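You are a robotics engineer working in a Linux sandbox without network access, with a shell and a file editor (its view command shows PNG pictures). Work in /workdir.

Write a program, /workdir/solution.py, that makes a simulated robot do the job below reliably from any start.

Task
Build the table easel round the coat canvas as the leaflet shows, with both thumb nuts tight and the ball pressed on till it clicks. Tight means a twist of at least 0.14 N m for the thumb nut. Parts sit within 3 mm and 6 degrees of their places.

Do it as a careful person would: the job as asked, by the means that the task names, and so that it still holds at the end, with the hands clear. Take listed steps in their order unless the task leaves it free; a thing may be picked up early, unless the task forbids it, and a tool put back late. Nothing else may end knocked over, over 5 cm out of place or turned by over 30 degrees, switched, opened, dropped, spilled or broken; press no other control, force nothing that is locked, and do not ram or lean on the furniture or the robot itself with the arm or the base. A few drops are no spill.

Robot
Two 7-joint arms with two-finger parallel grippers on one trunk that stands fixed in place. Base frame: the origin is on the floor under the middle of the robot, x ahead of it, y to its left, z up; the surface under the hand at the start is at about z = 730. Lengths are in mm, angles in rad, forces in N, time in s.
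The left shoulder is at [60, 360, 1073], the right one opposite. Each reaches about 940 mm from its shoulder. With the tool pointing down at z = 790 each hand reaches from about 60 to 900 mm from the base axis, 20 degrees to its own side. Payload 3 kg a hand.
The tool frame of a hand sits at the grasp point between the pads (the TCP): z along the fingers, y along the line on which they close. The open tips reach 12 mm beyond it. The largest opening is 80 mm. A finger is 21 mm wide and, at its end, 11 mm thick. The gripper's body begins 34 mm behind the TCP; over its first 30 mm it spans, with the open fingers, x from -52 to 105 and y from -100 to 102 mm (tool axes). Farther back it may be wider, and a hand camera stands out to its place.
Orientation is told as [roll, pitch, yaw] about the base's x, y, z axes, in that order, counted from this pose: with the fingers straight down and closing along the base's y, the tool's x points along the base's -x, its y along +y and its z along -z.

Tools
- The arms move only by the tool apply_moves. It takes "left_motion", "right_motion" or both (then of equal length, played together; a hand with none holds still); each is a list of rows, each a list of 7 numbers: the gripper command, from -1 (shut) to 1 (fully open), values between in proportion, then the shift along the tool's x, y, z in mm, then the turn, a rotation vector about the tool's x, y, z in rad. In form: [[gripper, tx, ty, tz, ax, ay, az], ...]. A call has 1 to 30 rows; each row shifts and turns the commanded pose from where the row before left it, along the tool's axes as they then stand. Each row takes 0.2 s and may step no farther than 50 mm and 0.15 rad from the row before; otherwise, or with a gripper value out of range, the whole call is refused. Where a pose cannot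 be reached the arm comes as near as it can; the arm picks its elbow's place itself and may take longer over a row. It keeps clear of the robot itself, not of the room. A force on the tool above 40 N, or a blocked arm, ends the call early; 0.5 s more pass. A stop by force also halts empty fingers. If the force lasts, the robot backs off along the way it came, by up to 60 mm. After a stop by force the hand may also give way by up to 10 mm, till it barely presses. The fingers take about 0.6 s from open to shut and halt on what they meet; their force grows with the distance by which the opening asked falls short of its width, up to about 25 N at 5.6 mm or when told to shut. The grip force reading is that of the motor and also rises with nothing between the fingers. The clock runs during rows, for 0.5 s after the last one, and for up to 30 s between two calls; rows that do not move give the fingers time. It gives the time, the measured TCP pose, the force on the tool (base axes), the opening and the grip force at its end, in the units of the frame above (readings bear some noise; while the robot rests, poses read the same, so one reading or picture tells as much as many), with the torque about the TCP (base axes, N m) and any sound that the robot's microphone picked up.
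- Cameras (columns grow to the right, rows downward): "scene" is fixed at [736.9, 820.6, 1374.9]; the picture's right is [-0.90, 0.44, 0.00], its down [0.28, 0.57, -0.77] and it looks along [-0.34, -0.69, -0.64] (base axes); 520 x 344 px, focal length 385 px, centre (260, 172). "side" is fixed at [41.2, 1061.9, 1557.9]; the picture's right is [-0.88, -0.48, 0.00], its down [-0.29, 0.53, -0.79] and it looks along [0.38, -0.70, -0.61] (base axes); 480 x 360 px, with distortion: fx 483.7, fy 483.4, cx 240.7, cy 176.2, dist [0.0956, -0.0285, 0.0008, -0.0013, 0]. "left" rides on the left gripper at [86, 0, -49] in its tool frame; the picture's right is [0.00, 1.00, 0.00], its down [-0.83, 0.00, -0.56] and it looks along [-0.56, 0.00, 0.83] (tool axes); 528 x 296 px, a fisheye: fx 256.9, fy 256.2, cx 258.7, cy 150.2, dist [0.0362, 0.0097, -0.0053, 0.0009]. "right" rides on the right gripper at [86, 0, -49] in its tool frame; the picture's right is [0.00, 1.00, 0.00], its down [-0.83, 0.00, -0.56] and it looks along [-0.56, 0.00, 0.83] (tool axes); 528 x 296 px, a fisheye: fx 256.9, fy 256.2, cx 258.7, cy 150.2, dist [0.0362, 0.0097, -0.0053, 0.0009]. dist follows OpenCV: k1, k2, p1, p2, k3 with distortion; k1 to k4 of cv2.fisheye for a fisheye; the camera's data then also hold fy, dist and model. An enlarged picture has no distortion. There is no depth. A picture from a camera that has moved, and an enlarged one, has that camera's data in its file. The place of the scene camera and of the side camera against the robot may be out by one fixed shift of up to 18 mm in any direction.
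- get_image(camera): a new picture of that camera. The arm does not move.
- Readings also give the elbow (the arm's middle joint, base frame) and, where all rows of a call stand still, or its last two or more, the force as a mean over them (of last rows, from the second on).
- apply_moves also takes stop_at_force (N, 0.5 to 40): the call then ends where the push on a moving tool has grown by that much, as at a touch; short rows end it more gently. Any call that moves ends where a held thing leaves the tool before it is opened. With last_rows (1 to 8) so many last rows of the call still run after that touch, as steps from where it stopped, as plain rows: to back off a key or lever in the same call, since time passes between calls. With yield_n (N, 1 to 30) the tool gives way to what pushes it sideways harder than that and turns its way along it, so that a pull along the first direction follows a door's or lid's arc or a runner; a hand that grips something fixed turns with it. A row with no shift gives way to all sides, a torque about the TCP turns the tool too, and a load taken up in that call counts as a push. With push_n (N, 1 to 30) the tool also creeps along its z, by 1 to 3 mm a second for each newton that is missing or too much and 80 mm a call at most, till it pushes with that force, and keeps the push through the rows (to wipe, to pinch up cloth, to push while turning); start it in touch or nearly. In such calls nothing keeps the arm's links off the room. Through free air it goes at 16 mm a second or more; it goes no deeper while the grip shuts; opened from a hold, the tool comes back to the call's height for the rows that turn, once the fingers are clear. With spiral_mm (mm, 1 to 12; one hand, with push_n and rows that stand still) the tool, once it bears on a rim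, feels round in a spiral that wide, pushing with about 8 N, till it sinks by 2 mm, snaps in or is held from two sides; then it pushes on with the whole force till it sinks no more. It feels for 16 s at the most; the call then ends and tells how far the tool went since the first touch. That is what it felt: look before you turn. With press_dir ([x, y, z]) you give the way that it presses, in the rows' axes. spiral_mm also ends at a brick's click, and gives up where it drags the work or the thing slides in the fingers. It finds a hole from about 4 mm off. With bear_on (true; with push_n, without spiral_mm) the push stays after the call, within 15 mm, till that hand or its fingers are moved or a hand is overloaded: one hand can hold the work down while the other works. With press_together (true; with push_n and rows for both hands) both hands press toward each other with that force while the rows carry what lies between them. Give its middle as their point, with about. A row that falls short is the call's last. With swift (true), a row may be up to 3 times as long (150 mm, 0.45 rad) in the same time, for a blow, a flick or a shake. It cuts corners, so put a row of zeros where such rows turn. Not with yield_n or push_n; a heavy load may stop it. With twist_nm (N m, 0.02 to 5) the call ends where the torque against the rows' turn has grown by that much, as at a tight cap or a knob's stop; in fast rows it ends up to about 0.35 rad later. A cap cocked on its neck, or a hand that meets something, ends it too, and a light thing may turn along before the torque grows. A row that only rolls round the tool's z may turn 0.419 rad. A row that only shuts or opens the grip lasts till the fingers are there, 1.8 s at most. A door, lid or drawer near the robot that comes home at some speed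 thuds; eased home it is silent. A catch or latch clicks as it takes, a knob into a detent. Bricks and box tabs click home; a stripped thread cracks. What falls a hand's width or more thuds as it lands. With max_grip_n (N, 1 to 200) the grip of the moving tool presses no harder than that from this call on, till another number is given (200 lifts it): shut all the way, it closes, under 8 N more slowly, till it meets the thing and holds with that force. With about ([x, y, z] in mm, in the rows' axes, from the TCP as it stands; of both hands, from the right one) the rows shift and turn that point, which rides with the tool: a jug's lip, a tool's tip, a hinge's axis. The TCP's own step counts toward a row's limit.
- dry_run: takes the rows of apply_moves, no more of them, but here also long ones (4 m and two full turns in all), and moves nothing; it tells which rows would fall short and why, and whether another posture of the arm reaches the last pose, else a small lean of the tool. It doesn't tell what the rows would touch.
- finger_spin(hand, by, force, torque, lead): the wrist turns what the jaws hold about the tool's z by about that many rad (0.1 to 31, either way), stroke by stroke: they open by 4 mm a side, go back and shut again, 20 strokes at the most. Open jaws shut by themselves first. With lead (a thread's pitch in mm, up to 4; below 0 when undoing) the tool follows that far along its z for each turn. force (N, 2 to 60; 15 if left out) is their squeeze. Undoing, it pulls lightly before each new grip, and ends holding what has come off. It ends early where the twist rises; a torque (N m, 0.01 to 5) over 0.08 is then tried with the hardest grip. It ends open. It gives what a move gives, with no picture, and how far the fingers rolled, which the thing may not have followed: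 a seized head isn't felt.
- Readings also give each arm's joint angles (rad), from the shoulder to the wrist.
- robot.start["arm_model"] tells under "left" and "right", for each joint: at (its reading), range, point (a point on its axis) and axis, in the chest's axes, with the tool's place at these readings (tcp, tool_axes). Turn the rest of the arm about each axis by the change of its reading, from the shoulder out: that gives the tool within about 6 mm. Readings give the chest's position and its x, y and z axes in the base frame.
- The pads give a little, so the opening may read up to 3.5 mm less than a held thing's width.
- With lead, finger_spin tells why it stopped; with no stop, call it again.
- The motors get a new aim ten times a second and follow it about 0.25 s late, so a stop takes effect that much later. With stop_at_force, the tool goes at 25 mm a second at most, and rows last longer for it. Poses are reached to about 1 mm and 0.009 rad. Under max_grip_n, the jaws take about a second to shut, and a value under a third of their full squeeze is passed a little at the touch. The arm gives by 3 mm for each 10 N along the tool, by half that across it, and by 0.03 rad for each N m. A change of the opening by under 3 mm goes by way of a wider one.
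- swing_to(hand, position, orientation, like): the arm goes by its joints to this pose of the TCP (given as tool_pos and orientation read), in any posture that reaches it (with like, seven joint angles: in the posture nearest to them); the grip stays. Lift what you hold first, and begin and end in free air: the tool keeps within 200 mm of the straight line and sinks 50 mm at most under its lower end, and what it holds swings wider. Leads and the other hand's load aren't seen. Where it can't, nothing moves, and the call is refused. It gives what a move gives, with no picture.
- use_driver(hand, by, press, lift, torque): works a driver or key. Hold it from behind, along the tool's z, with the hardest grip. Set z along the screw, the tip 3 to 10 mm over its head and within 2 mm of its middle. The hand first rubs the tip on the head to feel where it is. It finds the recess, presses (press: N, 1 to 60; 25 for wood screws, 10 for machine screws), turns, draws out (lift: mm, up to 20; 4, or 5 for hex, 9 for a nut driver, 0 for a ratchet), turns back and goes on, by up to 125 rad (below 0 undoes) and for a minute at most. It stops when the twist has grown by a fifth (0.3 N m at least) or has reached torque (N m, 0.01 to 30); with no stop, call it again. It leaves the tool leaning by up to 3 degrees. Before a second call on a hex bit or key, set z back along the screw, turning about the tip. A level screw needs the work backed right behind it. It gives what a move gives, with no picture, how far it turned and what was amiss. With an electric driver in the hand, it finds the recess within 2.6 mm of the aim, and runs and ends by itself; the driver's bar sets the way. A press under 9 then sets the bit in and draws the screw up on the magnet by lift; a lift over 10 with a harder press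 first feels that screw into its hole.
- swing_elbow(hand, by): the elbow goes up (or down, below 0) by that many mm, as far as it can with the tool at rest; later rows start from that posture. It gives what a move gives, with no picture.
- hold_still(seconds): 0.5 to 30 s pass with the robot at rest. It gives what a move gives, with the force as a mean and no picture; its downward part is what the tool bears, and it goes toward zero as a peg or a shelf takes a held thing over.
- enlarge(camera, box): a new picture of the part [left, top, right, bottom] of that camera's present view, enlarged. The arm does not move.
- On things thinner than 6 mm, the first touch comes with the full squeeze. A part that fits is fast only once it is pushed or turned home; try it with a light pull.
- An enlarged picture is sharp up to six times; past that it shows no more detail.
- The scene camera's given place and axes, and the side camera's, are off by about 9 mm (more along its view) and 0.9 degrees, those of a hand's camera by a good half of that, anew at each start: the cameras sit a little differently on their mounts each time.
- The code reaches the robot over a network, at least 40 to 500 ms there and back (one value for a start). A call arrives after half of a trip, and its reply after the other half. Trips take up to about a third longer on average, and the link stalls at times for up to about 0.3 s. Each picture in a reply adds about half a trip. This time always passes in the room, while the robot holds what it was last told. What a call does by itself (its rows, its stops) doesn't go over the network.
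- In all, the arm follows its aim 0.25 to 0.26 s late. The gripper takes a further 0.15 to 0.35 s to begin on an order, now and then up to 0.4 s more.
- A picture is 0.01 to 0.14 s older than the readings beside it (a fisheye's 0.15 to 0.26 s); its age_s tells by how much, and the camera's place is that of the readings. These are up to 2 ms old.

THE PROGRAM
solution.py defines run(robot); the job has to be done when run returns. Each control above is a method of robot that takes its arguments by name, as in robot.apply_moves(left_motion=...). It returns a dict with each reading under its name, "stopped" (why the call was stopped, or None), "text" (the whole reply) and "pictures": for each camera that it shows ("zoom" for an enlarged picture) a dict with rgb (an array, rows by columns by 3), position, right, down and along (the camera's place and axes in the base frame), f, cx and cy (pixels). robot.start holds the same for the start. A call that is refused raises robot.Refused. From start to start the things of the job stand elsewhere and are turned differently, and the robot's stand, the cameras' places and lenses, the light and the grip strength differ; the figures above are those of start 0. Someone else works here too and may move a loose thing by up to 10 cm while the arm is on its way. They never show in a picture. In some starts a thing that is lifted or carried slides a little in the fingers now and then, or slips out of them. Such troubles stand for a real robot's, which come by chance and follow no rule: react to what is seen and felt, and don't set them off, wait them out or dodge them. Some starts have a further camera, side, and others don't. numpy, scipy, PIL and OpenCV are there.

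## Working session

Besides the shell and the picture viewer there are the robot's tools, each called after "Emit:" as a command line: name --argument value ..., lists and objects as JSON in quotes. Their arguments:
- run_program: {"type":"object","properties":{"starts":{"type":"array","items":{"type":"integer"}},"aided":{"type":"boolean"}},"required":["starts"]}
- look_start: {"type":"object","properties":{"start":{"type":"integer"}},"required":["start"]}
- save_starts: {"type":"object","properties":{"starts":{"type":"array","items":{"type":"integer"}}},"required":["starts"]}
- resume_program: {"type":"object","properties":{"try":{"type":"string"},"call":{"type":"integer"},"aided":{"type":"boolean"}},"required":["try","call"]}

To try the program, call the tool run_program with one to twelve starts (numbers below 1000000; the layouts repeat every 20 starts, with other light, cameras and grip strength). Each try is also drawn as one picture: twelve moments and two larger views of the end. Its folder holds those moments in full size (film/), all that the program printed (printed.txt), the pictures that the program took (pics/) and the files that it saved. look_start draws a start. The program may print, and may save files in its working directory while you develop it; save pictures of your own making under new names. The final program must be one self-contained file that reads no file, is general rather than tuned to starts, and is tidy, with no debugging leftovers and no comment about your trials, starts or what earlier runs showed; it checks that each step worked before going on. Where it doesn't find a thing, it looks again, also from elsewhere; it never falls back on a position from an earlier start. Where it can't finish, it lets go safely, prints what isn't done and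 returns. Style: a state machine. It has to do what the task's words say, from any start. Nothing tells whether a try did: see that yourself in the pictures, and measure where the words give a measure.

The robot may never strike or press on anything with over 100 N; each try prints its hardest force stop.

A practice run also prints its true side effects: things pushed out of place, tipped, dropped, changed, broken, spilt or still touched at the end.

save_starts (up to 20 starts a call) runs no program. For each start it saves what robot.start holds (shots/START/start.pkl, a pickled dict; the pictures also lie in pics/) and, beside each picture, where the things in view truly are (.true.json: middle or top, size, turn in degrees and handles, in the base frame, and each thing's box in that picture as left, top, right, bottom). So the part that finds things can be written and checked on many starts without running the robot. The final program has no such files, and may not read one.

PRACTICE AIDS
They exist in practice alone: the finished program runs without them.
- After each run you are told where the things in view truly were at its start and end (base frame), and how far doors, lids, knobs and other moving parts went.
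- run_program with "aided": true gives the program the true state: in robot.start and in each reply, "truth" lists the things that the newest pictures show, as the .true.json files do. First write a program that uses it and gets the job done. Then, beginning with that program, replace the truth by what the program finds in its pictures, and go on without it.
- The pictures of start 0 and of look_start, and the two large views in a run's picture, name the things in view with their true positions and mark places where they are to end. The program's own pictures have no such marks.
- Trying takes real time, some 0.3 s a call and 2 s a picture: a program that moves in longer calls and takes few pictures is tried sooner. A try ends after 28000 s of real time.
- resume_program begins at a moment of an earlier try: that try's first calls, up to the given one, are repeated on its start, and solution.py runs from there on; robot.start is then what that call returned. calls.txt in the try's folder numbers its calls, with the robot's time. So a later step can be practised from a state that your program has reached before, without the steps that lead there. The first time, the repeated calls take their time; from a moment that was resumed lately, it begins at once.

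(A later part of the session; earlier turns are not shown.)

```bash
cd /workdir && cat src/f_search.py; cat dev/harness.py dev/lib.py dev/ed.py dev/lg.sh
```

```text
# ---------------------------------------------------------------------------
# Finding things: by colour and outline first, then by their edges
# ---------------------------------------------------------------------------

MATERIAL = {'box': 'walnut', 'upright': 'beech', 'ledge': 'beech', 'rail': 'beech', 'mast': 'beech',
            'drawer': 'beech', 'clamp': 'walnut', 'ball': 'walnut', 'peg': 'brass', 'nut': 'brass',
            'pot': 'blue', 'brush': 'red'}
# Hue range (degrees in the plane of log red/green and log green/blue) and least saturation.
HUES = {'beech': (28, 78, 0.09), 'walnut': (2, 52, 0.10), 'brass': (60, 135, 0.17), 'blue': (195, 275, 0.13),
        'red': (-25, 60, 0.15)}
MAT_TINT = np.array([-0.30, 0.03, -0.78])      # the mat against the table: two hues and brightness
# The directions, in its own axes, that may point up when a part lies about.
RESTS = {'box': [Z], 'upright': [Y], 'ledge': [Z, -Z, X, -X], 'rail': [Z, -Z, X], 'mast': [X, Y],
         'drawer': [Z, -Z, Y, -Y], 'clamp': [Z - 0.14 * X, 0.15 * X - Z, X, -X, Y, -Y],
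         'ball': [Z, -Z, X, X + Z, X - Z], 'peg': [Z, -Z, X], 'nut': [Z, -Z, X, X + Z],
         'pot': [Z, -Z, X, 2 * Z + X], 'brush': [Z]}
ROUND = {'peg': Z, 'nut': Z, 'ball': Z, 'pot': Z, 'brush': Y}


def ramp(values, low, high):
    return np.clip((values - low) / (high - low), 0, 1)


def tints(view):
    log = np.log(cv2.GaussianBlur(view.rgb.astype(np.float32), (0, 0), 0.8) + 6)
    return np.dstack([log[..., 0] - log[..., 1], log[..., 1] - log[..., 2], log.mean(2)])


def pixel_grid(view, step=1):
    return np.dstack(np.meshgrid(*[np.arange(0, n, step) for n in view.size])).astype(float)


def paint(view, mask, shape, pose, corner=(0, 0)):
    """Mark a shape's outline in a mask whose first pixel is the view's pixel `corner`."""
    for vertices in shape.solids:
        world = apply(pose, vertices)
        if ((world - view.eye) @ view.pose[:3, 2] > 2).any():
            pixels = np.clip(view.project(world) - corner, -2e4, 2e4)
            cv2.fillConvexPoly(mask, cv2.convexHull(np.round(8 * pixels).astype(np.int32)), 1, shift=3)
    return mask


class Colours:
    """How much each pixel of a view looks like each material, where it may show a loose part."""

    def __init__(self, world, view, known):
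        self.view = view
        ground = view.at_height(pixel_grid(view, 4), world.mat.pose[2, 3] - MAT_THICKNESS)
        table = world.on_table(ground) & ((ground - view.eye) @ view.pose[:3, 2] > 0)
        self.free = cv2.resize(table.astype(np.uint8), tuple(view.size), interpolation=cv2.INTER_NEAREST)
        for shape, pose in (*view.screens, *known):
            self.set_aside(shape, pose)
        tint = tints(view)
        on_mat = world.floor(ground) > ground[..., 2] + 1
        whites = (tint[::4, ::4] - on_mat[..., None] * MAT_TINT)[self.free[::4, ::4] > 0]
        white = np.median(whites, 0) if len(whites) > 50 else np.array([0.15, 0.12, 5.1])
        for width in (0.15, 0.08, 0.05, 0.05):
            weight = np.exp(-0.5 * (((whites - white) / (width, width, 0.5)) ** 2).sum(1))
            white = (weight @ whites + 1e-3 * white) / (weight.sum() + 1e-3)
        tint -= white
        hue, depth = np.arctan2(tint[..., 1], tint[..., 0]) / DEG, np.hypot(tint[..., 0], tint[..., 1])
        self.like = {}                     # from 0 to 255
        for material, (low, high, least) in HUES.items():
            off = np.abs(hue - (low + high) / 2)
            likely = ramp(np.minimum(off, np.abs(360 - off)) - (high - low) / 2, 6, -6) * ramp(depth / least, 0.6, 1.4)
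            if material == 'walnut':
                likely *= ramp(tint[..., 2], 0.0, -0.25)
            self.like[material] = (255 * likely).astype(np.uint8)

    def set_aside(self, shape, pose):
        taken = paint(self.view, np.zeros_like(self.free), shape, pose)
        self.free &= 1 - cv2.dilate(taken, np.ones((5, 5), np.uint8))

    def cover(self, kind, pose):
        """Area and colour share (mm^2) within a part's outline, and in a band round it."""
        view, shape = self.view, SHAPES[kind]
        scale = view.scale(apply(pose, shape.centre))
        band, pixels = int(max(3, 4 * scale)), view.project(apply(pose, shape.vertices))
        low = np.clip(pixels.min(0) - band - 2, 0, view.size).astype(int)
        high = np.clip(pixels.max(0) + band + 3, 0, view.size).astype(int)
        if (high <= low).any():
            return np.zeros(4)
        window = np.s_[low[1]:high[1], low[0]:high[0]]
        free, likely = self.free[window] > 0, self.like[MATERIAL[kind]][window] / 255
        if kind in ('drawer', 'box'):
            likely = np.maximum(likely, self.like['brass'][window] / 255)
        outside = 1 - paint(view, np.zeros(free.shape, np.uint8), shape, pose, low)
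        away = cv2.distanceTransform(outside, cv2.DIST_L2, 3)
        inside, round_it = free & (away == 0), free & (away > 1.1) & (away <= band + 1)
        return np.array([inside.sum(), likely[inside].sum(), round_it.sum(), likely[round_it].sum()]) / scale ** 2


def colour_match(kind, pose, colours):
    """Near 1 where the part's colour fills its outline and ends there."""
    area, filled, band, spilt = sum(c.cover(kind, pose) for c in colours)
    return filled / (area + 30) - spilt / (band + 30)


def plan_view(colours, material, points):
    """How much the material shows at a sheet of points, over all views."""
    total, weights = 0, 0.05
    for c in colours:
        pixels = c.view.project_sheet(points)
        steep = unit(c.view.eye - points[::4, ::4])[..., 2].astype(np.float32)
        weight = sample(c.free, pixels) * c.view.contains(pixels) * cv2.resize(steep ** 4, points.shape[1::-1])
        total, weights = total + weight * sample(c.like[material], pixels) / 255, weights + weight
    return (total / weights).astype(np.float32)


def grid_step(kind):
    return 4.0 if SHAPES[kind].radius > 45 else 2.5


@functools.lru_cache(maxsize=None)
def footprints(kind):
    """For each way a part can lie: its pose over its middle, that middle's height, and a template."""
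    shape, step, found = SHAPES[kind], grid_step(kind), []
    middle = shape.cloud.mean(0)
    half = int((shape.radius + 14) / step)
    lifts = (0, 8) if kind in ('upright', 'mast', 'brush') else (0,)      # these may lie on rests
    for rest, (up, lift) in enumerate(itertools.product(RESTS[kind], lifts)):
        upright = kind in ROUND and abs(unit(up) @ ROUND[kind]) > 0.99
        for yaw in np.linspace(0, 2 * np.pi, 1 if upright else 36 if shape.radius > 45 else 12, endpoint=False):
            pose = frame(R=rot(yaw * Z) @ swing(up, Z)) @ frame(-middle)
            mask = np.zeros((2 * half + 1,) * 2, np.uint8)
            for vertices in shape.solids:
                corners = np.round(8 * (apply(pose, vertices)[:, 1::-1] / step + half)).astype(np.int32)
                cv2.fillConvexPoly(mask, cv2.convexHull(corners), 1, shift=3)
            band = cv2.dilate(mask, np.ones((3, 3), np.uint8), iterations=int(8 / step)) - mask
            template = (mask / mask.sum() - band / band.sum()).astype(np.float32)
            found.append((rest, pose, lift - apply(pose, shape.vertices)[:, 2].min(), template))
    return found


def guesses(world, kind, colours, middle, half, places):
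    """Likely poses of a part within a rectangle, in lists that share one place."""
    axes = [np.arange(m - h, m + h, grid_step(kind)) for m, h in zip(middle, half)]
    ground = np.dstack([*np.meshgrid(*axes, indexing='ij'), np.zeros((len(axes[0]), len(axes[1])))])
    ground[..., 2] = cv2.dilate(world.floor(ground), np.ones((5, 5), np.uint8))
    sheets, peaks = {}, []
    for rest, pose, height, template in footprints(kind):
        lift = 4 * round(height / 4)
        if lift not in sheets:
            sheets[lift] = plan_view(colours, MATERIAL[kind], ground + lift * Z)
        scores = cv2.matchTemplate(np.pad(sheets[lift], len(template) // 2), template, cv2.TM_CCORR)
        for _ in range(places):
            i, j = np.unravel_index(scores.argmax(), scores.shape)
            peaks.append((scores[i, j], rest, shifted(pose, ground[i, j] + height * Z)))
            scores[max(i - 7, 0):i + 8, max(j - 7, 0):j + 8] = -1
    found, shape = [], SHAPES[kind]
    for score, rest, pose in sorted(peaks, key=lambda peak: -peak[0]):
        here = apply(pose, shape.centre)
        place = next((p for p in found if np.linalg.norm((p[0] - here)[:2]) < max(18, 0.4 * shape.radius)), None)
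        if not place and len(found) < places and score > 0.25:
            found.append((here, score, [(rest, pose)]))
        elif place and score > 0.65 * place[1]:
            alike = [other for r, other in place[2] if r == rest]
            if len(alike) < 4 and all(gap(other, pose)[1] > 1.0 for other in alike):
                place[2].append((rest, pose))
    return [[pose for _, pose in poses] for _, _, poses in found]


def best_views(views, point, count):
    """The views that show a point largest."""
    seen = [view for view in views if view.contains(view.project(point), 10) and not view.hidden(point[None])[0]]
    return sorted(seen, key=lambda view: -view.scale(point))[:count]


def lookalikes(kind, pose):
    """The pose, and others in which the part would show much the same outline."""
    shape = SHAPES[kind]
    if kind == 'ball':
        return [pose]
    middle = frame(np.median(shape.cloud, 0) if kind == 'drawer' else shape.cloud.mean(0))
    turns = [np.pi * X] if kind in ROUND else [np.pi * X, np.pi * Y, np.pi * Z]
    turns += [np.pi / 2 * Z, -np.pi / 2 * Z] * (kind in ('clamp', 'upright'))
    poses = [pose] + [pose @ middle @ turn(vector) @ inv(middle) for vector in turns]
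    length = np.eye(3)[np.ptp(shape.vertices, axis=0).argmax()]
    return poses + [pose @ frame(d * length) for d in (-6, 6) if shape.radius > 45]


def identify(world, kind, poses, colours, others):
    """Fit each guess of how a part lies; gives the best one's score and pose."""
    shape = SHAPES[kind]
    views = best_views([c.view for c in colours], apply(poses[0], shape.centre), 4)
    others = [(s, T) for s, T in others
              if any(screened(view.eye, apply(poses[0], shape.vertices), [(s, T)]).any() for view in views)]

    def rating(pose):
        share, count = agreement(shape, pose, views, others)
        lift = world.lift(shape, pose)
        return share + colour_match(kind, pose, colours) - 0.05 * max(-lift - 2, lift - 10, 0), share * count

    def ranked(poses, reaches):
        poses = [fit(shape, pose, views, reaches, (6, 6, 5, 0.2, 0.2, 0.25), others) for pose in poses]
        scores, supports = np.array([rating(pose) for pose in poses]).T
        return [(scores[i] / 2, poses[i]) for i in np.argsort(-scores - 0.6 * supports / (supports.max() + 1))]

    poses = [pose for _, pose in ranked(poses, (6, 4, 3, 2, 1.5))]
    poses = [pose for _, pose in ranked(lookalikes(kind, poses[0]) + poses[1:3], (3, 2, 1.5, 1))]
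    return ranked(poses[:2], (1.5, 1, 0.7, 0.7))[0]


def find_parts(world, kinds, views, known, middle, half, hint=None):
    """Look for parts of the listed kinds within a rectangle; gives (kind, pose) of those found.

    known lists the solids that are accounted for; hint is a thing as it was last seen.
    Large parts are settled first.
    """
    known, found = list(known), []
    colours = [Colours(world, view, known) for view in views]
    for group in (('box',), ('drawer', 'ledge'), ('rail', 'upright'), ('mast', 'clamp', 'pot'),
                  ('brush',), ('nut', 'peg', 'ball')):
        wanted, rated = [kind for kind in kinds if kind in group], []
        for kind in set(wanted):
            places = 1 + sum(MATERIAL[other] == MATERIAL[kind] for other in wanted)
            starts = guesses(world, kind, colours, middle, half, places)
            if hint and hint.kind == kind:
                starts = [[hint.pose, *poses] for poses in starts[:1]] + starts[1:] or [[hint.pose]]
            for poses in starts:
                rated.append((*identify(world, kind, poses, colours, known), kind))
        for score, pose, kind in sorted(rated, key=lambda entry: -entry[0]):
            if kind in wanted and score > 0.5 and colour_match(kind, pose, colours) > 0.35:
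                wanted.remove(kind)
                found.append((kind, pose))
                known.append((SHAPES[kind], pose))
                for c in colours:
                    c.set_aside(SHAPES[kind], pose)
    return found


def lay_flat(world, kind, pose, views, others):
    """The nearest pose in which a part lies squarely on the table, if the pictures allow it; else its own."""
    shape, up = SHAPES[kind], pose[2, :3]
    rests = [*unit(RESTS[kind]), *np.eye(3), *-np.eye(3)]
    if kind in ROUND:
        rests = [ROUND[kind], -ROUND[kind], unit(up * (1 - ROUND[kind]))]
    rest = max(rests, key=lambda rest: rest @ up)
    if rest @ up < (0.85 if kind == 'ball' else 0.97):
        return pose
    flat = nudge(pose, apply(pose, shape.centre), np.r_[0, 0, 0, rotvec(swing(pose[:3, :3] @ rest, Z))])
    lift = world.lift(shape, flat)
    flat = fit(shape, shifted(flat, -lift * (lift < 4) * Z), views, (1.5, 1, 0.7),
               (3, 3, 0.2 if lift < 4 else 2, 0.001, 0.001, 0.1), others)
    shares = [agreement(shape, T, views, others, 0.8)[0] for T in (flat, pose)]
    note('lay flat', kind, np.degrees(np.arccos(min(rest @ up, 1))), lift, tuple(shares))  # dev
    return flat if shares[0] > shares[1] - 0.04 else pose


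def find_mat(views):
    """The pose of the one large green rectangle on the table, or None."""
    step = 6.0
    axes = np.arange(0, 1300, step), np.arange(-900, 900, step)
    ground = np.dstack([*np.meshgrid(*axes, indexing='ij'), np.full((len(axes[0]), len(axes[1])), TABLE_HEIGHT)])
    total, weights = 0, 0.01
    for view in views:
        pixels = view.project_sheet(ground)
        free = np.zeros(view.rgb.shape[:2], np.uint8)
        for shape, pose in view.screens:
            paint(view, free, shape, pose)
        weight = view.contains(pixels) * (1.0 - sample(free, pixels))
        tint = sample(tints(view), pixels)
        tint -= np.median(tint[weight > 0], 0)
        total, weights = total + weight * ramp(tint[..., 0], -0.12, -0.24) * (tint[..., 2] < 0), weights + weight
    green, best = (total / weights).astype(np.float32), (0.3, None)
    square = np.dstack(np.meshgrid(*[np.arange(-72, 73) * step] * 2, indexing='ij'))
    for yaw in np.arange(-88, 90, 2) * DEG:
        out = (np.abs(square @ rot(yaw * Z)[:2, :2]) - MAT_HALF).max(2)
        inner, outer = (out < 0) & (out > -25), (out > 0) & (out < 25)
        scores = cv2.filter2D(green, -1, (inner / inner.sum() - outer / outer.sum()).astype(np.float32))
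        if scores.max() > best[0]:
            place = ground[np.unravel_index(scores.argmax(), scores.shape)]
            best = scores.max(), frame(place + MAT_THICKNESS * Z, rot(yaw * Z))
    return best[1]


def face_points(x, *patches):
    """Points on an upright face, for patches given as (y values, z values)."""
    return np.array([(x, y, z) for ys, zs in patches for y in ys for z in zs], float)


# The dark and the blank places of the two printed things.
PRINTS = {
    'leaflet': (apply(PAGE, face_points(0, ((-148, -120, -92), (30, 55, 78)), ((142, 160, 178), (220,)),
                                        ((22, 40, 55), (32,)), ((40,), (55, 70)), ((-80,), (147,)))),
                apply(PAGE, face_points(0, ((-170, -70), (30, 55, 78)), ((142, 160, 178), (197, 250)),
                                        ((0, 80), (32, 70)), ((-108, -52), (147,))))),
    'canvas': (face_points(-8, ((-16, 0, 16), (25, 45, 62)), ((-9, 9), (92, 104))),
               face_points(-8, ((-43, 43), (25, 50, 75, 130)), ((-28, 28), (135,))))}


def find_print(kind, views, around, reach, others=()):
    """The pose of a printed thing that stands within reach (x, y, yaw) of a pose, and its edges' score."""
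    dark, blank = PRINTS[kind]
    signs = np.r_[np.full(len(dark), -1 / len(dark)), np.full(len(blank), 1 / len(blank))]
    shifts = np.array(list(itertools.product(*[np.arange(-r, r + 1, 6.0) for r in reach[:2]], [0])))
    lights = [cv2.GaussianBlur(tints(view)[..., 2], (0, 0), 2.0) for view in views]
    rated = []
    for yaw in np.arange(-reach[2], reach[2] + 1, 3) * DEG:
        points = apply(around, shifts[:, None] + np.vstack([dark, blank]) @ rot(yaw * Z).T)
        scores = 0
        for view, light in zip(views, lights):
            pixels = view.project_sheet(points)
            seen, values = view.contains(pixels), sample(light, pixels)
            mean = (values * seen).sum(1, keepdims=True) / (seen.sum(1, keepdims=True) + 1e-6)
            scores = scores + (np.clip(values - mean, -0.4, 0.4) * seen) @ signs
        rated.append((scores.max(), around @ frame(shifts[scores.argmax()], rot(yaw * Z))))
    shape, fitted = SHAPES[kind], []
    for _, pose in sorted(rated, key=lambda entry: -entry[0])[:3]:
        pose = fit(shape, pose, views, (8, 6, 4, 3, 2, 1.5, 1), (10, 10, 1, 0.002, 0.002, 0.1), others)
        fitted.append((agreement(shape, pose, views, others, 1.0)[0], pose))
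    return max(fitted, key=lambda entry: entry[0])
import resource,pickle,json,os,sys,time,types,traceback,glob
np.set_printoptions(precision=2,suppress=True,linewidth=200)
_D=types.SimpleNamespace(n=0,clock=0.0,log=None,stop=None,t0=time.time(),last=None)
def p6(T): return np.r_[T[:3,3],np.degrees(rotvec(T))].round(2)
def note(*a):
    a=[tuple(round(float(y),2) for y in x) if isinstance(x,tuple) and all(isinstance(y,(int,float,np.number)) for y in x) else round(float(x),2) if isinstance(x,(float,np.floating)) else x for x in a]
    with open('log.txt','a') as f: print(f'[{_D.n} {_D.clock:.0f}s]',*a,file=f)
def snap(tag,views,things,others=()):
    ims=[]
    for view in views:
        im=view.rgb[:,:,::-1].copy()
        for sh,T in things:
            for q in visible_edges(sh,T,view,[o for o in others if o[1] is not T])[1]: cv2.circle(im,tuple(int(round(v*16)) for v in q),14,(0,0,255),-1,cv2.LINE_AA,4)
        ims.append(cv2.resize(im[::-1,::-1],(528,528)))
    if ims:
        os.makedirs('snap',exist_ok=True); cv2.imwrite(f'snap/{_D.n:04d}_{tag}.jpg',np.hstack(ims),[1,92])
        for v in views: v._cache={}
        _dump((views,[(next(k for k,s in SHAPES.items() if s is sh),T) for sh,T in things if any(s is sh for s in SHAPES.values())]),f'snap/{_D.n:04d}_{tag}.pkl')
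class _Spy:
    def __init__(s,robot): s._r=robot; s.Refused=robot.Refused; s.start=robot.start
    def __getattr__(s,name):
        f=getattr(s._r,name)
        def call(**k):
            _D.n+=1
            if time.time()-_D.t0>_D.real+200: print('capped'); raise _Stop()
            try: r=f(**k)
            except s.Refused as e: note('REFUSED',name,e); raise
            _D.clock=r.get('clock',_D.clock); _D.last=r
            with open('replies.txt','a') as o:
                print(_D.n,name,{a:(f'{len(b)} rows' if a.endswith('motion') else b) for a,b in k.items()},' | '.join(l for l in r.get('text','').split('\n') if not any(w in l for w in('elbow','chest'))),file=o)
            return r
        return call
class _P(pickle.Pickler):
    def persistent_id(s,o):
        if isinstance(o,_Spy): return ('robot',)
        if isinstance(o,State): return ('state',o.name)
        if isinstance(o,type) and globals().get(o.__name__) is o and o.__module__==State.__module__: return ('class',o.__name__)
        if isinstance(o,Shape):
            for k,v in SHAPES.items():
                if v is o: return ('shape',k)
            if len(o.solids)==8: return ('fingers',int(round(2*(np.abs(o.solids[0][:,1]).max()-12))))
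            if len(o.solids)==len(hand_boxes(10)[0]): return ('hand',int(round(2*np.abs(o.solids[0][:,1]).min())))
        return None
class _Any:
    def __new__(c,*a): return object.__new__(c)
def _dump(o,fn):
    with open(fn,'wb') as f: _P(f).dump(o)
def _load(fn,robot=None):
    class U(pickle.Unpickler):
        def persistent_load(s,p):
            return robot if p[0]=='robot' else State[p[1]] if p[0]=='state' else globals().get(p[1],_Any) if p[0]=='class' else SHAPES[p[1]] if p[0]=='shape' else finger_shape(p[1]) if p[0]=='fingers' else hand_shape(p[1])
    return U(open(fn,'rb')).load()
class _Stop(Exception): pass
def checkpoint(b):
    os.makedirs('ck',exist_ok=True); name=b.step.name.replace(' ','_') if b.index is not None else '-'
    for v in b.views or (): v._cache={}
    st=b.rig.start; b.rig.start=None; _dump(b,f'ck/{_D.n:04d}_{name}_{b.state.name}.pkl'); b.rig.start=st
    note('==',name,b.state.name,f'cpu {time.process_time():.0f} real {time.time()-_D.t0:.0f} mem {resource.getrusage(0).ru_maxrss//1000}')
    if _D.clock>_D.cap or time.time()-_D.t0>_D.real: print('capped'); raise _Stop()
    if _D.stop and re.search(_D.stop,f'{name} {b.state.name}') and _D.n>_D.n0: raise _Stop()
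import re,ctypes
def _one_thread():
        for n in ('scipy_openblas_set_num_threads64_','scipy_openblas_set_num_threads'):
            try: getattr(ctypes.CDLL(l),n)(1)
            except Exception: pass
_one_thread()
def run(robot):
    cv2.setNumThreads(1)
    cfg=json.load(open('/workdir/dev/cfg.json')); _D.stop=cfg.get('stop'); _D.cap=float(cfg.get('cap',2600)); _D.real=float(cfg.get('real',4000)); spy=_Spy(robot); _D.n0=0
    try:
        if robot.start.get('clock',1)>0.5:
            start=re.search(r'start(\d+)',os.getcwd()).group(1); fn=cfg['resume'][start]
            b=_load(fn,spy); _D.n=_D.n0=int(os.path.basename(fn).split('_')[0]); note('resumed',fn)
            for k in [k for k,v in vars(b).items() if hasattr(Builder,k) or isinstance(v,_Any)]: delattr(b,k)
            for k,v in vars(Builder(types.SimpleNamespace(start=pickle.load(open(f'/workdir/shots/{int(start)%20}/start.pkl','rb'))))).items():
                if k not in vars(b): setattr(b,k,v)
            if cfg.get('state'): b.state=State[cfg['state']]
        else: b=Builder(spy)
        start=re.search(r'start(\d+)',os.getcwd()).group(1)
        if cfg.get('skip'+start): STEPS[:]=[s for s in STEPS if not re.search(cfg['skip'+start],s.name)]
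        if cfg.get('script'): exec(open(cfg['script']).read(),{**globals(),'b':b})
        else: b.run(); checkpoint(b)
    except _Stop: print('stopped as asked')
    except Exception: note(traceback.format_exc()); print(traceback.format_exc()[-600:])
import glob,pickle,sys,time
sys.path.insert(0,'/workdir/dev')
from mont import mont
for _f in sorted(glob.glob('/workdir/src/*.py')): exec(compile(open(_f).read(),_f,'exec'))
np.set_printoptions(precision=2,suppress=True,linewidth=160)
def overlay(view,things,up=1,col=(0,0,255),flip=True,others=(),label=None):
    im=view.rgb[:,:,::-1].copy()
    if up!=1: im=cv2.resize(im,None,fx=up,fy=up,interpolation=cv2.INTER_CUBIC)
    for sh,T in things:
        p,px,n=visible_edges(sh,T,view,others)
        for q in px: cv2.circle(im,tuple(int(round(((v+0.5)*up-0.5)*16)) for v in q),14,col,-1,cv2.LINE_AA,4)
    if flip: im=im[::-1,::-1].copy()
    if label: cv2.putText(im,label,(5,20),0,0.6,(0,255,255),2)
    return im
def p6(T): return np.r_[T[:3,3],np.degrees(rotvec(T))]
def edge_report(sh,T,views,reach=1.2):
    """per straight edge: 3D offset of the real edge from the model's"""
    acc={}
    for v in views:
        p,px,n=visible_edges(sh,T,v)
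        if not len(p): continue
        sc=v.scale(apply(T,sh.centre)); off,st=nearest_edges(v,px,n,reach*sc)
        r=pixel_rates(v,apply(T,p),n)@T[:3,:3]/sc
        for i in range(len(p)):
            j=np.flatnonzero((sh.points==p[i]).all(1))
            if not len(j): continue
            t=np.abs(sh.tangents[j[0]])
            if t.max()<0.99999: continue
            key=tuple('*' if t[a]>0.5 else round(float(p[i,a]),1) for a in range(3))
            acc.setdefault(key,[]).append((*r[i],off[i]/sc,st[i]))
    out=[]
    for k,a in sorted(acc.items(),key=lambda x:str(x[0])):
        a=np.array(a)
        if a[:,4].sum()<5: continue
        s=robust_step(a[:,:3],a[:,3],a[:,4],0.25,np.eye(3)*0.3,np.zeros(3))
        out.append('('+' '.join('*' if k[i]=='*' else f'{k[i]:g}{s[i]:+.1f}' for i in range(3))+')')
    print(' '.join(out))
NAMES={'upright':'easel upright','ledge':'easel ledge','rail':'head rail','mast':'easel mast','drawer':'pencil drawer','clamp':'canvas clamp','ball':'ball finial','peg':'brass peg','nut':'thumb nut','pot':'blue water pot','brush':'short red brush','box':'easel box','canvas':'coat canvas'}
def load_world(run):
    T,C=pickle.load(open(run+'/world.pkl','rb')); w=World()
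    for k,P in T: w.add(k,P)
    w.mat=w.things[0]; cams={}
    for s,(o,st) in zip(SIDES,C): cams[s]=Camera(); cams[s].offset=o; cams[s].stretch=st
    return w,cams
def load_views(run,cams=None):
    out=[]; cams=cams or {s:Camera() for s in SIDES}
    for tag,side,p,arms in pickle.load(open(run+'/log.pkl','rb')):
        v=View(p,cams[side]); v.side=side; v.tag=tag
        v.screens=[((finger_shape if s==side else hand_shape)(round(o)),T) for s,(T,o) in zip(SIDES,arms)]
        out.append(v)
    return out
def vs_truth(s,kind,P):
    c=apply(P,SHAPES[kind].centre)
    t=min([t for t in truth(s) if t['name']==NAMES[kind]],key=lambda t:np.linalg.norm(t['centre']-c))
    return c-t['centre'],np.degrees(np.arccos((P[:3,:3]@(Y if kind=='brush' else Z))[2])),t['tilt']
import json,os
def truth(start):
    out=[]
    for f in ('side','left','right','scene'):
        fn=f'/workdir/shots/{start%20}/pics/000_{f}.true.json'
        if os.path.exists(fn):
            for t in json.load(open(fn))['things']:
                if not any(t['name']==o['name'] and t['centre']==o['centre'] for o in out): out.append(t)
    return out

LIE=rot(np.pi/2*X)
def kit(b):
    def lying(kind,c): return Thing(kind,frame(b+c,LIE)@frame(-SHAPES[kind].centre))
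    return [Thing('mat',frame(b+(-47.5,0,0))),Thing('box',frame(b)),lying('upright',(-172.5,237,15)),lying('upright',(-120.5,237,15)),lying('mast',(87.5,236,17)),Thing('canvas',frame(b+(82.5,-275,0))),Thing('brush',frame(b+(5.5,-225,13)))]
def true_box(start):
    b=np.array([t for t in truth(start) if t['name']=='easel upright'][0]['centre'],float); u=[t['centre'] for t in truth(start) if t['name']=='easel upright']
    b=np.array([np.round((min(x[0] for x in u)+172.5-537.5)/50)*50+537.5,u[0][1]-237,738]); return b
_p6=p6
exec(compile(open('/workdir/dev/harness.py').read(),'harness','exec'))
def note(*a): print(*a)
def snap(*a,**k): pass
def ck(run,pat): return _load(sorted(glob.glob(f'/workdir/runs/{run}*/ck/*{pat}*'))[0])
def snapped(run,pat): return _load(sorted(glob.glob(f'/workdir/runs/{run}*/snap/*{pat}*.pkl'))[0])
def sub_fit(sh,T,views,sel,reach=1.5,radial=None,others=()):
    """3D shift (+ radius change) of the selected edge points"""
    d=np.zeros(4)
    for reach in (2.0,1.2,0.8,0.6):
        J=[];r=[];w=[]
        for v in views:
            p,px,n=visible_edges(sh,T,v,others)
            k=sel(p)
            if k.sum()<3: continue
            p=p[k]; n=n[k]; rad=radial(p) if radial else 0*p
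            W=apply(T,p+d[:3]+d[3]*rad); px=v.project(W); sc=v.scale(W.mean(0))
            off,st=nearest_edges(v,px,n,max(reach*sc,1.5)); ra=pixel_rates(v,W,n)@T[:3,:3]/sc
            J.append(np.c_[ra,(ra*rad).sum(1)]); r.append(off/sc); w.append(st)
        if not J: return None
        d=d+robust_step(np.vstack(J),np.concatenate(r),np.concatenate(w),0.4*reach,np.eye(4)*0.15,d)
    return d.round(2),sum(len(x) for x in r)
def all_views(run,lo=0,hi=9999,tags=('ALIGN','CONFIRM','VERIFY','nut')):
    out=[]
    cks=sorted(glob.glob(f'/workdir/runs/{run}*/ck/*'))
    for f in sorted(glob.glob(f'/workdir/runs/{run}*/snap/*.pkl')):
        n=int(os.path.basename(f)[:4])
        if lo<=n<=hi and any(t in f for t in tags):
            views,th=_load(f); b=_load([c for c in cks if int(os.path.basename(c)[:4])>=n][0])
            for v in views:
                v.side=0 if len(v.screens[0][0].solids)==8 else 1; v.n=n
                v.others=[(t.shape,t.pose) for t in b.world.things if t.kind not in('mat','room','box','leaflet')]
            out+=views
    return out

def recal(run,hi,lo=0):
    b=ck(run,'right_upright_FIND'); box=b.built['box']; views=all_views(run,lo,hi); cams=[a.camera for a in b.rig.arms]
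    for c in cams: c.stretch=0
    for v in views: v._cache={}; v.camera=cams[v.side]; v.correct(); v.hands=v.screens; v.screens=v.screens+v.others
    adjust({box:certainty((20,20,20,1e-5,1e-5,.1))},views,(2,1.5,1,1,.7,.7),(6,.012,1e-6),[])
    return box,views,cams
def crop(v,things,P,k=9,h=220,others=()):
    k=k/v.scale(P); im=overlay(v,things,up=k,flip=False,others=others); c=(v.project(P)*k).astype(int)
    return np.pad(im,((h,h),(h,h),(0,0)))[c[1]:c[1]+2*h,c[0]:c[0]+2*h][::-1,::-1]
def sub(fn,a,b,n=1):
    fn='/workdir/src/'+fn if '/' not in fn else fn
    s=open(fn).read(); assert s.count(a)>=1,(fn,a[:60]); open(fn,'w').write(s.replace(a,b) if n==0 else s.replace(a,b,n))
def cut(fn,a,b,new):
    """replace from the start of a up to (not including) b; b=None: to the end"""
    fn='/workdir/src/'+fn if '/' not in fn else fn
    s=open(fn).read(); i=s.index(a); j=len(s) if b is None else s.index(b,i+1); open(fn,'w').write(s[:i]+new+s[j:])
#!/bin/bash
# lg.sh RUN [grep-pattern]: compact log
sed -e 's/array(//g; s/\])/]/g; s/  */ /g; s/\[ /[/g; s/ \]/]/g; s/ cpu.*//' /workdir/runs/$1*/log.txt | grep -E "${2:-.}" | cut -c1-${3:-230}
```

View /workdir/view/leaf.png

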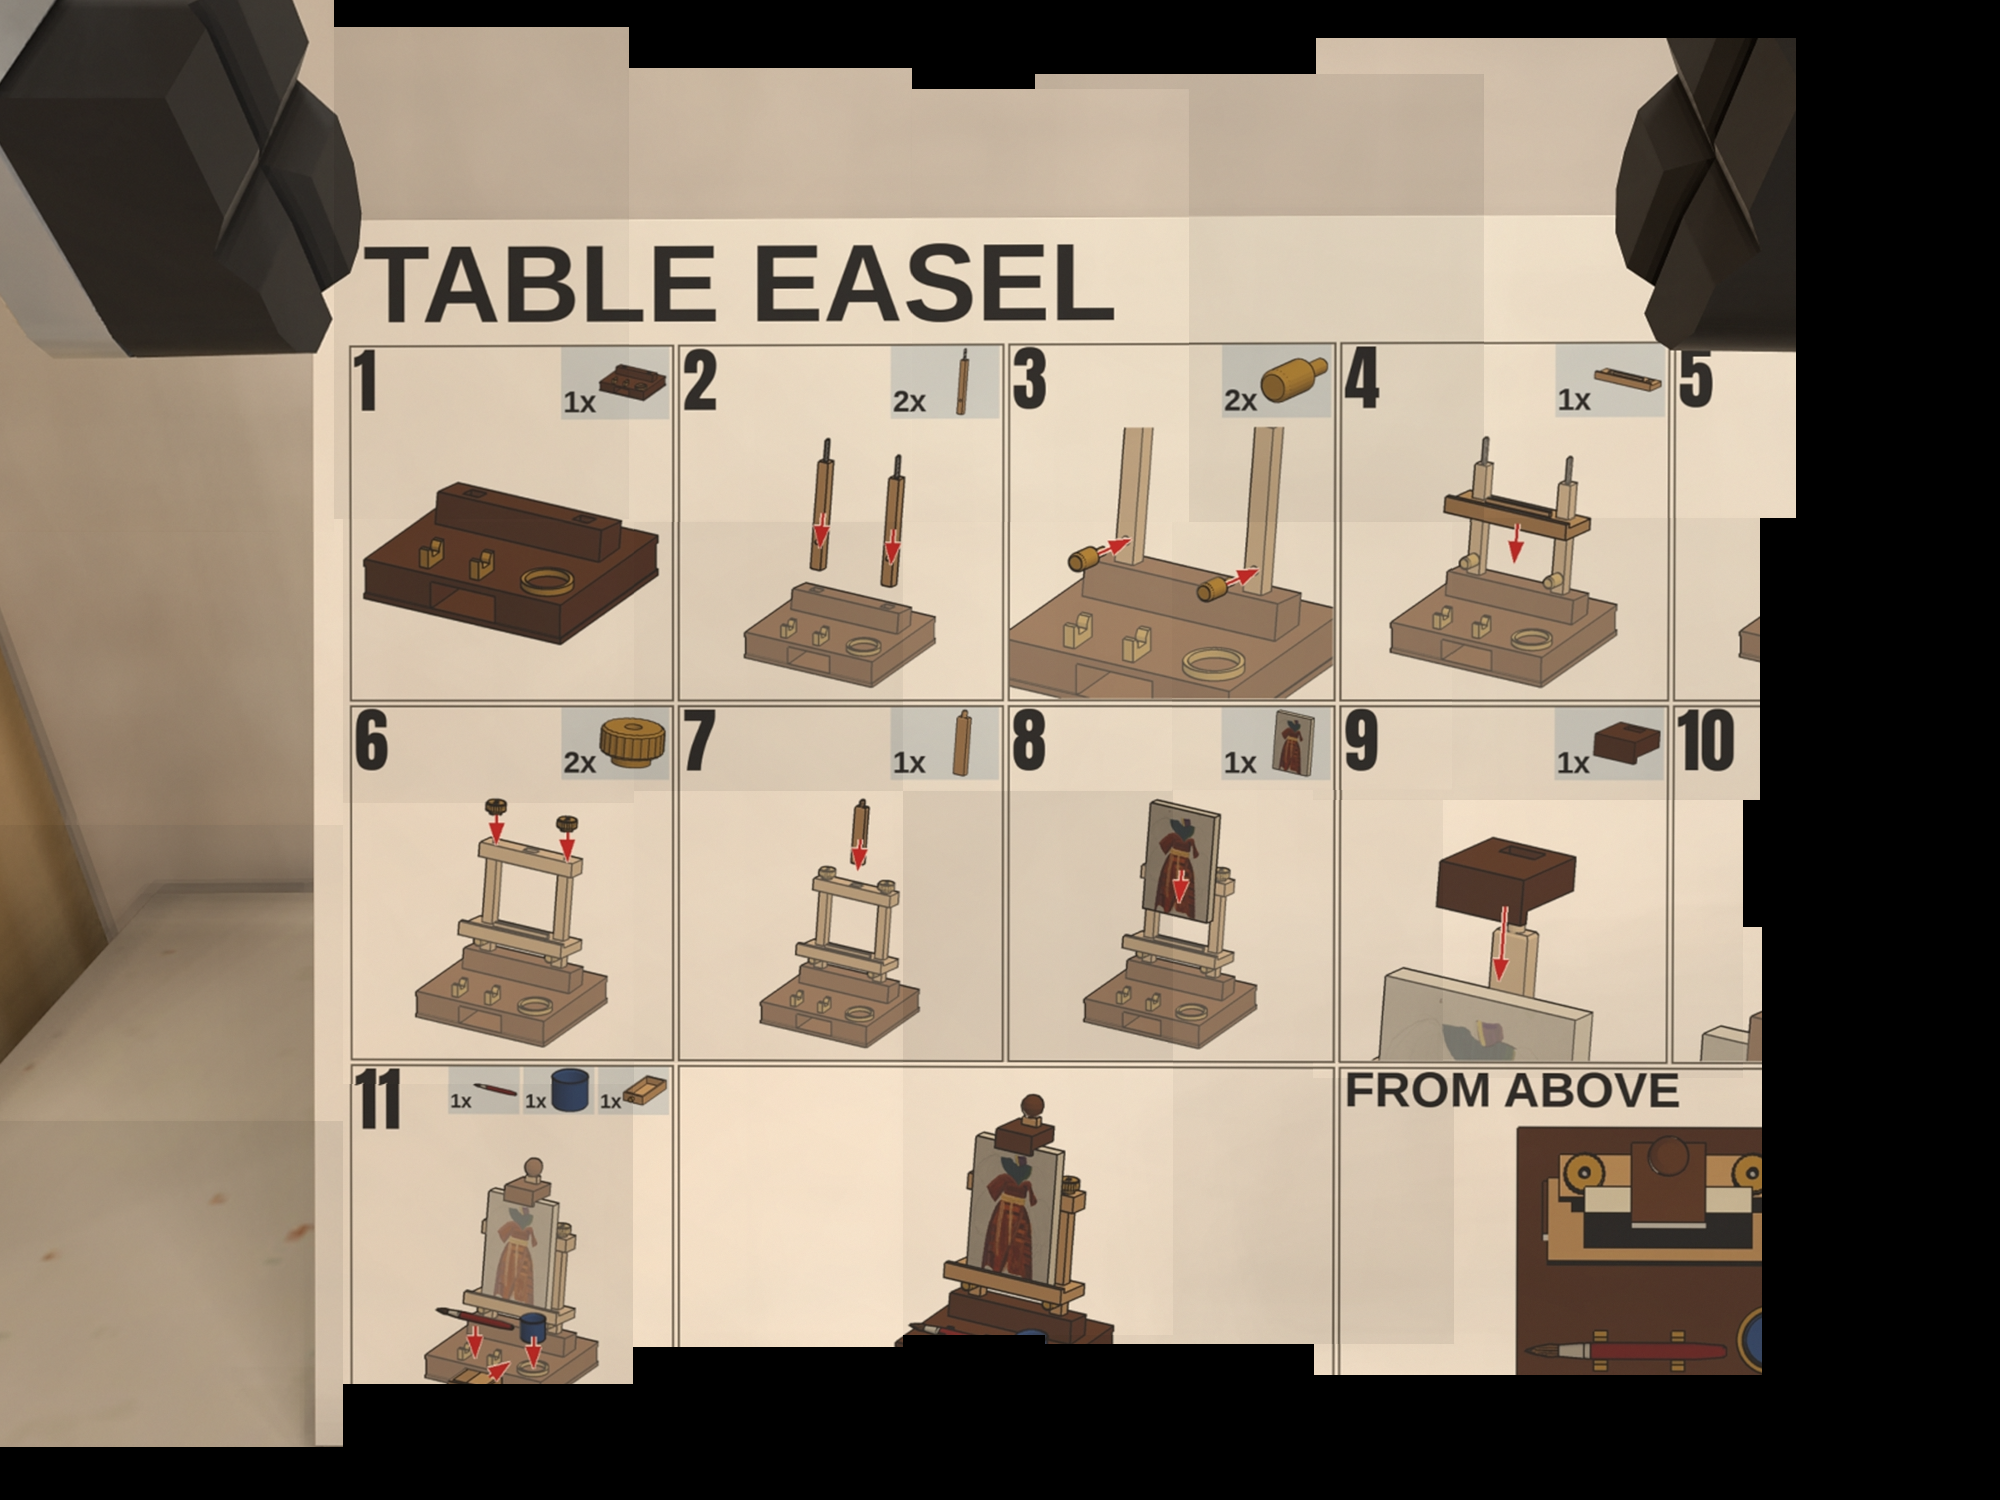

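```bash
cd /workdir && ls runs | tail -8; dev/lg.sh 026_start0 . 260 | awk '/thumb_nut INSERT/{f=1} f' | head -90
```

```text
022_start0
023_start0
024_start0
025_start0
026_start0
026_start4
027_start0
028_start4
[354 587s] == right_thumb_nut INSERT
[355 590s] == right_thumb_nut SCREW
[356 593s] touch True [-0.15 0.18 10.3 -0.17 0.05 0.07]
[360 595s] box [588.04 179.98 738.21 -0.03 0.1 0.16] 0.77 916
[361 662s] spin [-0.75 2.61 8.75 0.11 0.33 -0.21] 35.2 ['fingers rolled: 11.519', 'strokes: 8']
[365 663s] box [588. 179.91 738.22 -0.07 0.06 0.18] 0.76 925
[366 731s] spin [-0.86 1.68 7.57 0.49 0.82 19.33] 35.3 ['fingers rolled: 11.17', 'strokes: 8']
[370 732s] box [588.06 179.96 738.17 -0.11 0.02 0.12] 0.73 1044
[371 801s] spin [0.85 3.03 5.27 0.42 0.39 9.11] 35.2 ['fingers rolled: 11.694', 'strokes: 8']
[375 802s] box [588.12 179.79 738.2 -0.16 0.03 0.11] 0.75 992
[376 872s] spin [-3.76 -0.61 4.46 0.43 0.15 29.04] 35.8 ['the right forearm leant on something, up to 5 N', 'fingers rolled: 11.17', 'strokes: 8']
[380 874s] box [588.1 179.83 738.08 -0.14 -0.01 0.13] 0.75 1102
[381 941s] spin [-2.59 -0.5 3.56 0.94 0.36 49.24] 35.5 ['fingers rolled: 8.029', 'strokes: 8']
[385 943s] box [588.14 179.84 738.08 -0.13 -0.03 0.07] 0.77 1055
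[386 945s] released [0.9 0.7 -0.4] 39.5
[387 947s] == right_thumb_nut VERIFY
[391 948s] box [588.33 179.77 737.87 -0.16 -0.05 0.07] 0.78 888
[391 948s] support right upright [0.5 -1.7 0.03 -0.78 -0.1 1.59] 0.82
[391 948s] supports [[0.75, -1.25, 0.03, -0.25, 1.04, 0.05]]
[391 948s] verify [0.84 -0.49 1.47 1. 0.61 -1.89] 0.89
[391 948s] == right_thumb_nut NEXT_STEP
[391 948s] == left_thumb_nut FIND
[400 965s] lay flat nut 1.55 0.73 (0.93, 0.93)
[400 965s] part [382.34 -262.82 730.04 0.01 -0. 119.59] plan direct left 0.9 1.21 grip [0. 0. 16. 0. 180. 0.] z [-0. 0. -1.] 39.4
[400 965s] == left_thumb_nut PICK
[406 980s] last look [-0.05 -0.01 0.2 0.01 -0.03 -0.01] 0.93 74
[409 987s] closed 21.8 [-0.23 0.44 1.14 0. 0.08 0.01] [0.2 0.2 -0.2]
[410 989s] == left_thumb_nut CARRY
[410 989s] route direct 0.62 z [-0.16 0. -0.99] x [-0.87 0.48 0.14] 33.4 0
[413 996s] == left_thumb_nut ALIGN
[421 1013s] in hand [-0.99 0. 0.46 -0.62 -1.74 -0.25] 0.86
[422 1013s] box [588.22 179.55 738.38 -0.16 -0.09 -0.13] 0.77 606
[422 1013s] support left upright [0.15 0.86 -1.82 0.03 0.28 0.69] 0.87
[422 1013s] supports [[-0.18, 0.56, 1.21, 0.26, 1.44, 1.97]]
[422 1013s] joint [0.13 -0.02 0.14 0.72 0.02 0.27]
[422 1013s] == left_thumb_nut INSERT
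[423 1017s] == left_thumb_nut SCREW
[424 1022s] touch True [-1.06 -0.03 5.87 0.17 -0.05 -0.21]
[428 1023s] box [587.88 179.16 738.91 -0.18 -0.1 -0.19] 0.77 542
[429 1086s] spin [-1.55 -0.08 1.88 0.1 1.12 179.84] 34.9 ['fingers rolled: 18.85', 'strokes: 7']
[433 1087s] box [588.14 179.96 738.71 -0.16 -0.14 -0.16] 0.67 616
[434 1149s] spin [-2.93 -0.5 -1.34 -0.12 0.59 179.48] 35.0 ['fingers rolled: 15.708', 'strokes: 6']
[438 1150s] box [588.12 179.9 738.8 -0.15 -0.18 -0.19] 0.65 624
[439 1186s] spin [-1.9 0.31 -1.76 1.12 -0.79 -107.03] 35.9 ['fingers rolled: 4.904', 'strokes: 4', 'stopped: the twist at the wrist rose to the torque asked for']
[443 1188s] box [588.32 179.7 738.39 -0.16 -0.18 -0.24] 0.65 730
[444 1190s] released [-0.7 -0.2 -0.1] 39.9
[445 1192s] == left_thumb_nut VERIFY
[449 1194s] box [588.09 179.33 738.8 -0.19 -0.17 -0.32] 0.71 569
[449 1194s] support left upright [-0.39 0.94 -0. -0.23 -0.41 -2.65] 0.88
[449 1194s] supports [[-0.29, 1.2 , 1.22, 0.02, 0.83, -1.22]]
[449 1194s] verify [-0.76 -1.01 -0.46 -0.95 -0.58 3.18] 0.88
[449 1194s] == left_thumb_nut NEXT_STEP
[449 1194s] == mast FIND
[459 1210s] lay flat mast 0.77 9.01 (0.93, 0.94)
[459 1210s] part [674.5 465.31 755.58 90. -0.05 -0.03] plan direct left 1.46 1.59 grip [0. 7.37 52. 83.74 83.74 -58.63] z [0.18 0.34 -0.92] 26
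[459 1210s] == mast PICK
[463 1218s] last look [0.05 0.05 0.13 -0.05 0.01 0.05] 0.95 98
[466 1224s] closed 9.5 [1.06 -0.24 -0.52 0.25 0.04 -0.03] [-0.6 0. -0.3]
[467 1227s] == mast CARRY
[467 1227s] route direct 0.13 z [-0.07 -0.94 -0.33] x [-0.13 0.34 -0.93] 20 0
[471 1235s] == mast ALIGN
[479 1246s] in hand [-1. 0.36 1.63 -0.16 -2.12 -0.17] 0.78
[480 1246s] box [588.42 179.64 737.89 -0.19 -0.19 -0.21] 0.8 333
[480 1246s] support head rail [-0.42 -1.07 -0.78 0.25 1.27 1.47] 0.79
[480 1246s] supports [[1.25, -0.56, 0.63, 0.34, 1.07, 0.46]]
[480 1246s] joint [0.71 -0.36 -1.67 0.19 2.02 0.13]
[480 1246s] == mast INSERT
[482 1254s] fed [0.16 0.24 10.08 -0.17 -0.11 -0.15] [0.14 -0.6 -0.28]
[484 1256s] fed [-0.84 0.66 3.76 -0.24 -0.13 -0.05] [0.26 -1.5 0.25]
[485 1260s] caught -0.34 0 [0.11 0.5 0. -0.16 -0.07 -0.26] [0.3 -0.9 0.66]
[485 1260s] fed [0.11 0.5 -0.34 -0.16 -0.07 -0.26] [0.3 -0.9 0.66]
[485 1260s] heard []
[485 1260s] == mast CONFIRM
[489 1261s] box [587.81 179.19 739.06 -0.18 -0.18 -0.12] 0.89 222
[489 1261s] in hand [-0.42 0.03 0.02 -0.03 -0.02 -0.02] 0.76
[489 1261s] support head rail [0.39 1.14 -0.8 0.19 -0.57 0.46] 0.76
[489 1261s] supports [[1.41, 0.41, -0.17, 0.44, 0.43, 0.56]]
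[489 1261s] confirm [-0.18 0.14 -0.47 0.01 0.39 -0.32]
[490 1264s] released [-0.1 0.4 0.2] 20.3
[491 1266s] == mast VERIFY
[495 1267s] box [587.78 179.07 739.09 -0.18 -0.16 -0.08] 0.87 220
[495 1267s] support head rail [1.38 -0.45 -0.69 0.44 -0.68 0.96] 0.87
[495 1267s] supports [[2.92, 0.22, -1.02, 0.99, -0.65, 1.51]]
[495 1267s] verify [-1.43 0.08 0.37 -0.87 4.07 0.66] 0.87
[495 1267s] == mast NEXT_STEP
[495 1267s] == ball FIND
[505 1284s] lay flat ball 16.2 0.5 (0.91, 0.92)
[505 1284s] part [795.83 -87.67 729.83 0. -0. 8.99] plan direct right 0.93 1.08 grip [-2.39 0. 18.38 0. 160. 0.] z [-0.05 0.34 -0.94] 39.8
[505 1284s] == ball PICK
[509 1294s] last look [-0.74 -0.35 0.58 0. -0.02 0.02] 0.85 78
```

```bash
cd /workdir && grep -n "finger_spin" runs/026_start0/replies.txt | sed -e 's/left_[a-z_ ]*: [^|]*|//g' | cut -c1-900 | head -8
```

```text
360:361 finger_spin {'hand': 'right', 'by': 31.0, 'force': 15.0, 'torque': 0.2, 'lead': 1.0} clock: 662.0 |         right_tool_pos: [642.6, 131.9, 954.2] | right_orientation: [0.164, 0.011, 1.539] | right_ft_force: [0.2, -0.8, 0.1] | right_mean force: [0.06, 0.04, -0.19] | right_moment: [-0.02, 0.02, 0.03] | right_opening: 35.2 | right_grip_force: 0.1 | right_joint angles: [0.576, 0.998, 0.213, 0.812, -0.079, 1.471, -0.82] | fingers rolled: 11.519 | strokes: 8
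365:366 finger_spin {'hand': 'right', 'by': 31.0, 'force': 15.0, 'torque': 0.2, 'lead': 1.0} clock: 731.2 |         right_tool_pos: [642.3, 131.1, 953.1] | right_orientation: [0.161, -0.05, 1.875] | right_ft_force: [-0.3, -0.5, -0.7] | right_mean force: [0.0, 0.01, -0.07] | right_moment: [0.0, 0.02, 0.01] | right_opening: 35.3 | right_grip_force: 0.1 | right_joint angles: [0.55, 0.993, 0.262, 0.833, -0.11, 1.461, -1.15] | fingers rolled: 11.17 | strokes: 8
370:371 finger_spin {'hand': 'right', 'by': 31.0, 'force': 15.0, 'torque': 0.2, 'lead': 1.0} clock: 801.0 |         right_tool_pos: [643.4, 132.5, 950.6] | right_orientation: [0.161, -0.019, 1.698] | right_ft_force: [-0.9, -0.3, 0.0] | right_mean force: [-0.14, 0.01, 0.27] | right_moment: [-0.03, 0.01, -0.01] | right_opening: 35.2 | right_grip_force: 0.1 | right_joint angles: [0.56, 1.002, 0.246, 0.82, -0.103, 1.459, -0.974] | fingers rolled: 11.694 | strokes: 8
375:376 finger_spin {'hand': 'right', 'by': 31.0, 'force': 15.0, 'torque': 0.2, 'lead': 1.0} clock: 872.3 |         right_tool_pos: [638.7, 129.1, 950.6] | right_orientation: [0.138, -0.07, 2.042] | right_ft_force: [0.5, -0.4, 0.1] | right_mean force: [-0.12, -0.09, 0.71] | right_moment: [0.01, -0.01, 0.03] | right_opening: 35.8 | right_grip_force: 0.0 | right_joint angles: [0.407, 1.002, 0.543, 0.908, -0.349, 1.436, -1.229] | the right forearm leant on something, up to 5 N | fingers rolled: 11.17 | strokes: 8
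380:381 finger_spin {'hand': 'right', 'by': 31.0, 'force': 15.0, 'torque': 0.2, 'lead': 1.0} clock: 941.3 |         right_tool_pos: [639.7, 129.2, 949.4] | right_orientation: [0.101, -0.122, 2.393] | right_ft_force: [-0.4, 0.1, 0.0] | right_mean force: [0.06, -0.14, -0.09] | right_moment: [0.02, -0.01, -0.01] | right_opening: 35.5 | right_grip_force: 0.1 | right_joint angles: [0.449, 0.983, 0.445, 0.911, -0.257, 1.421, -1.616] | fingers rolled: 8.029 | strokes: 8
428:429 finger_spin {'hand': 'left', 'by': 31.0, 'force': 15.0, 'torque': 0.2, 'lead': 1.0} clock: 1086.0 |         right_tool_pos: [503.5, 73.3, 1061.3] | right_orientation: [0.0, -0.59, 0.848] | right_ft_force: [-0.1, -0.4, 0.3] | right_mean force: [0.13, 0.1, 0.1] | right_moment: [-0.01, 0.02, 0.02] | right_opening: 39.5 | right_grip_force: 0.1 | right_joint angles: [0.86, 0.038, -0.079, 2.278, 0.159, 0.239, -0.206] | fingers rolled: 18.85 | strokes: 7
433:434 finger_spin {'hand': 'left', 'by': 31.0, 'force': 15.0, 'torque': 0.2, 'lead': 1.0} clock: 1148.9 |         right_tool_pos: [503.5, 73.3, 1061.3] | right_orientation: [0.0, -0.59, 0.848] | right_ft_force: [0.5, 0.2, -1.2] | right_mean force: [-0.05, -0.13, -0.13] | right_moment: [0.0, -0.01, 0.02] | right_opening: 39.5 | right_grip_force: 0.2 | right_joint angles: [0.859, 0.038, -0.077, 2.278, 0.159, 0.239, -0.206] | fingers rolled: 15.708 | strokes: 6
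438:439 finger_spin {'hand': 'left', 'by': 31.0, 'force': 15.0, 'torque': 0.2, 'lead': 1.0} clock: 1186.4 |         right_tool_pos: [503.5, 73.3, 1061.3] | right_orientation: [0.0, -0.59, 0.848] | right_ft_force: [0.0, -0.3, -0.9] | right_mean force: [0.01, 0.01, -0.1] | right_moment: [-0.01, -0.03, 0.01] | right_opening: 39.5 | right_grip_force: 0.0 | right_joint angles: [0.859, 0.038, -0.075, 2.278, 0.159, 0.239, -0.206] | fingers rolled: 4.904 | strokes: 4 | stopped: the twist at the wrist rose to the torque asked for
```

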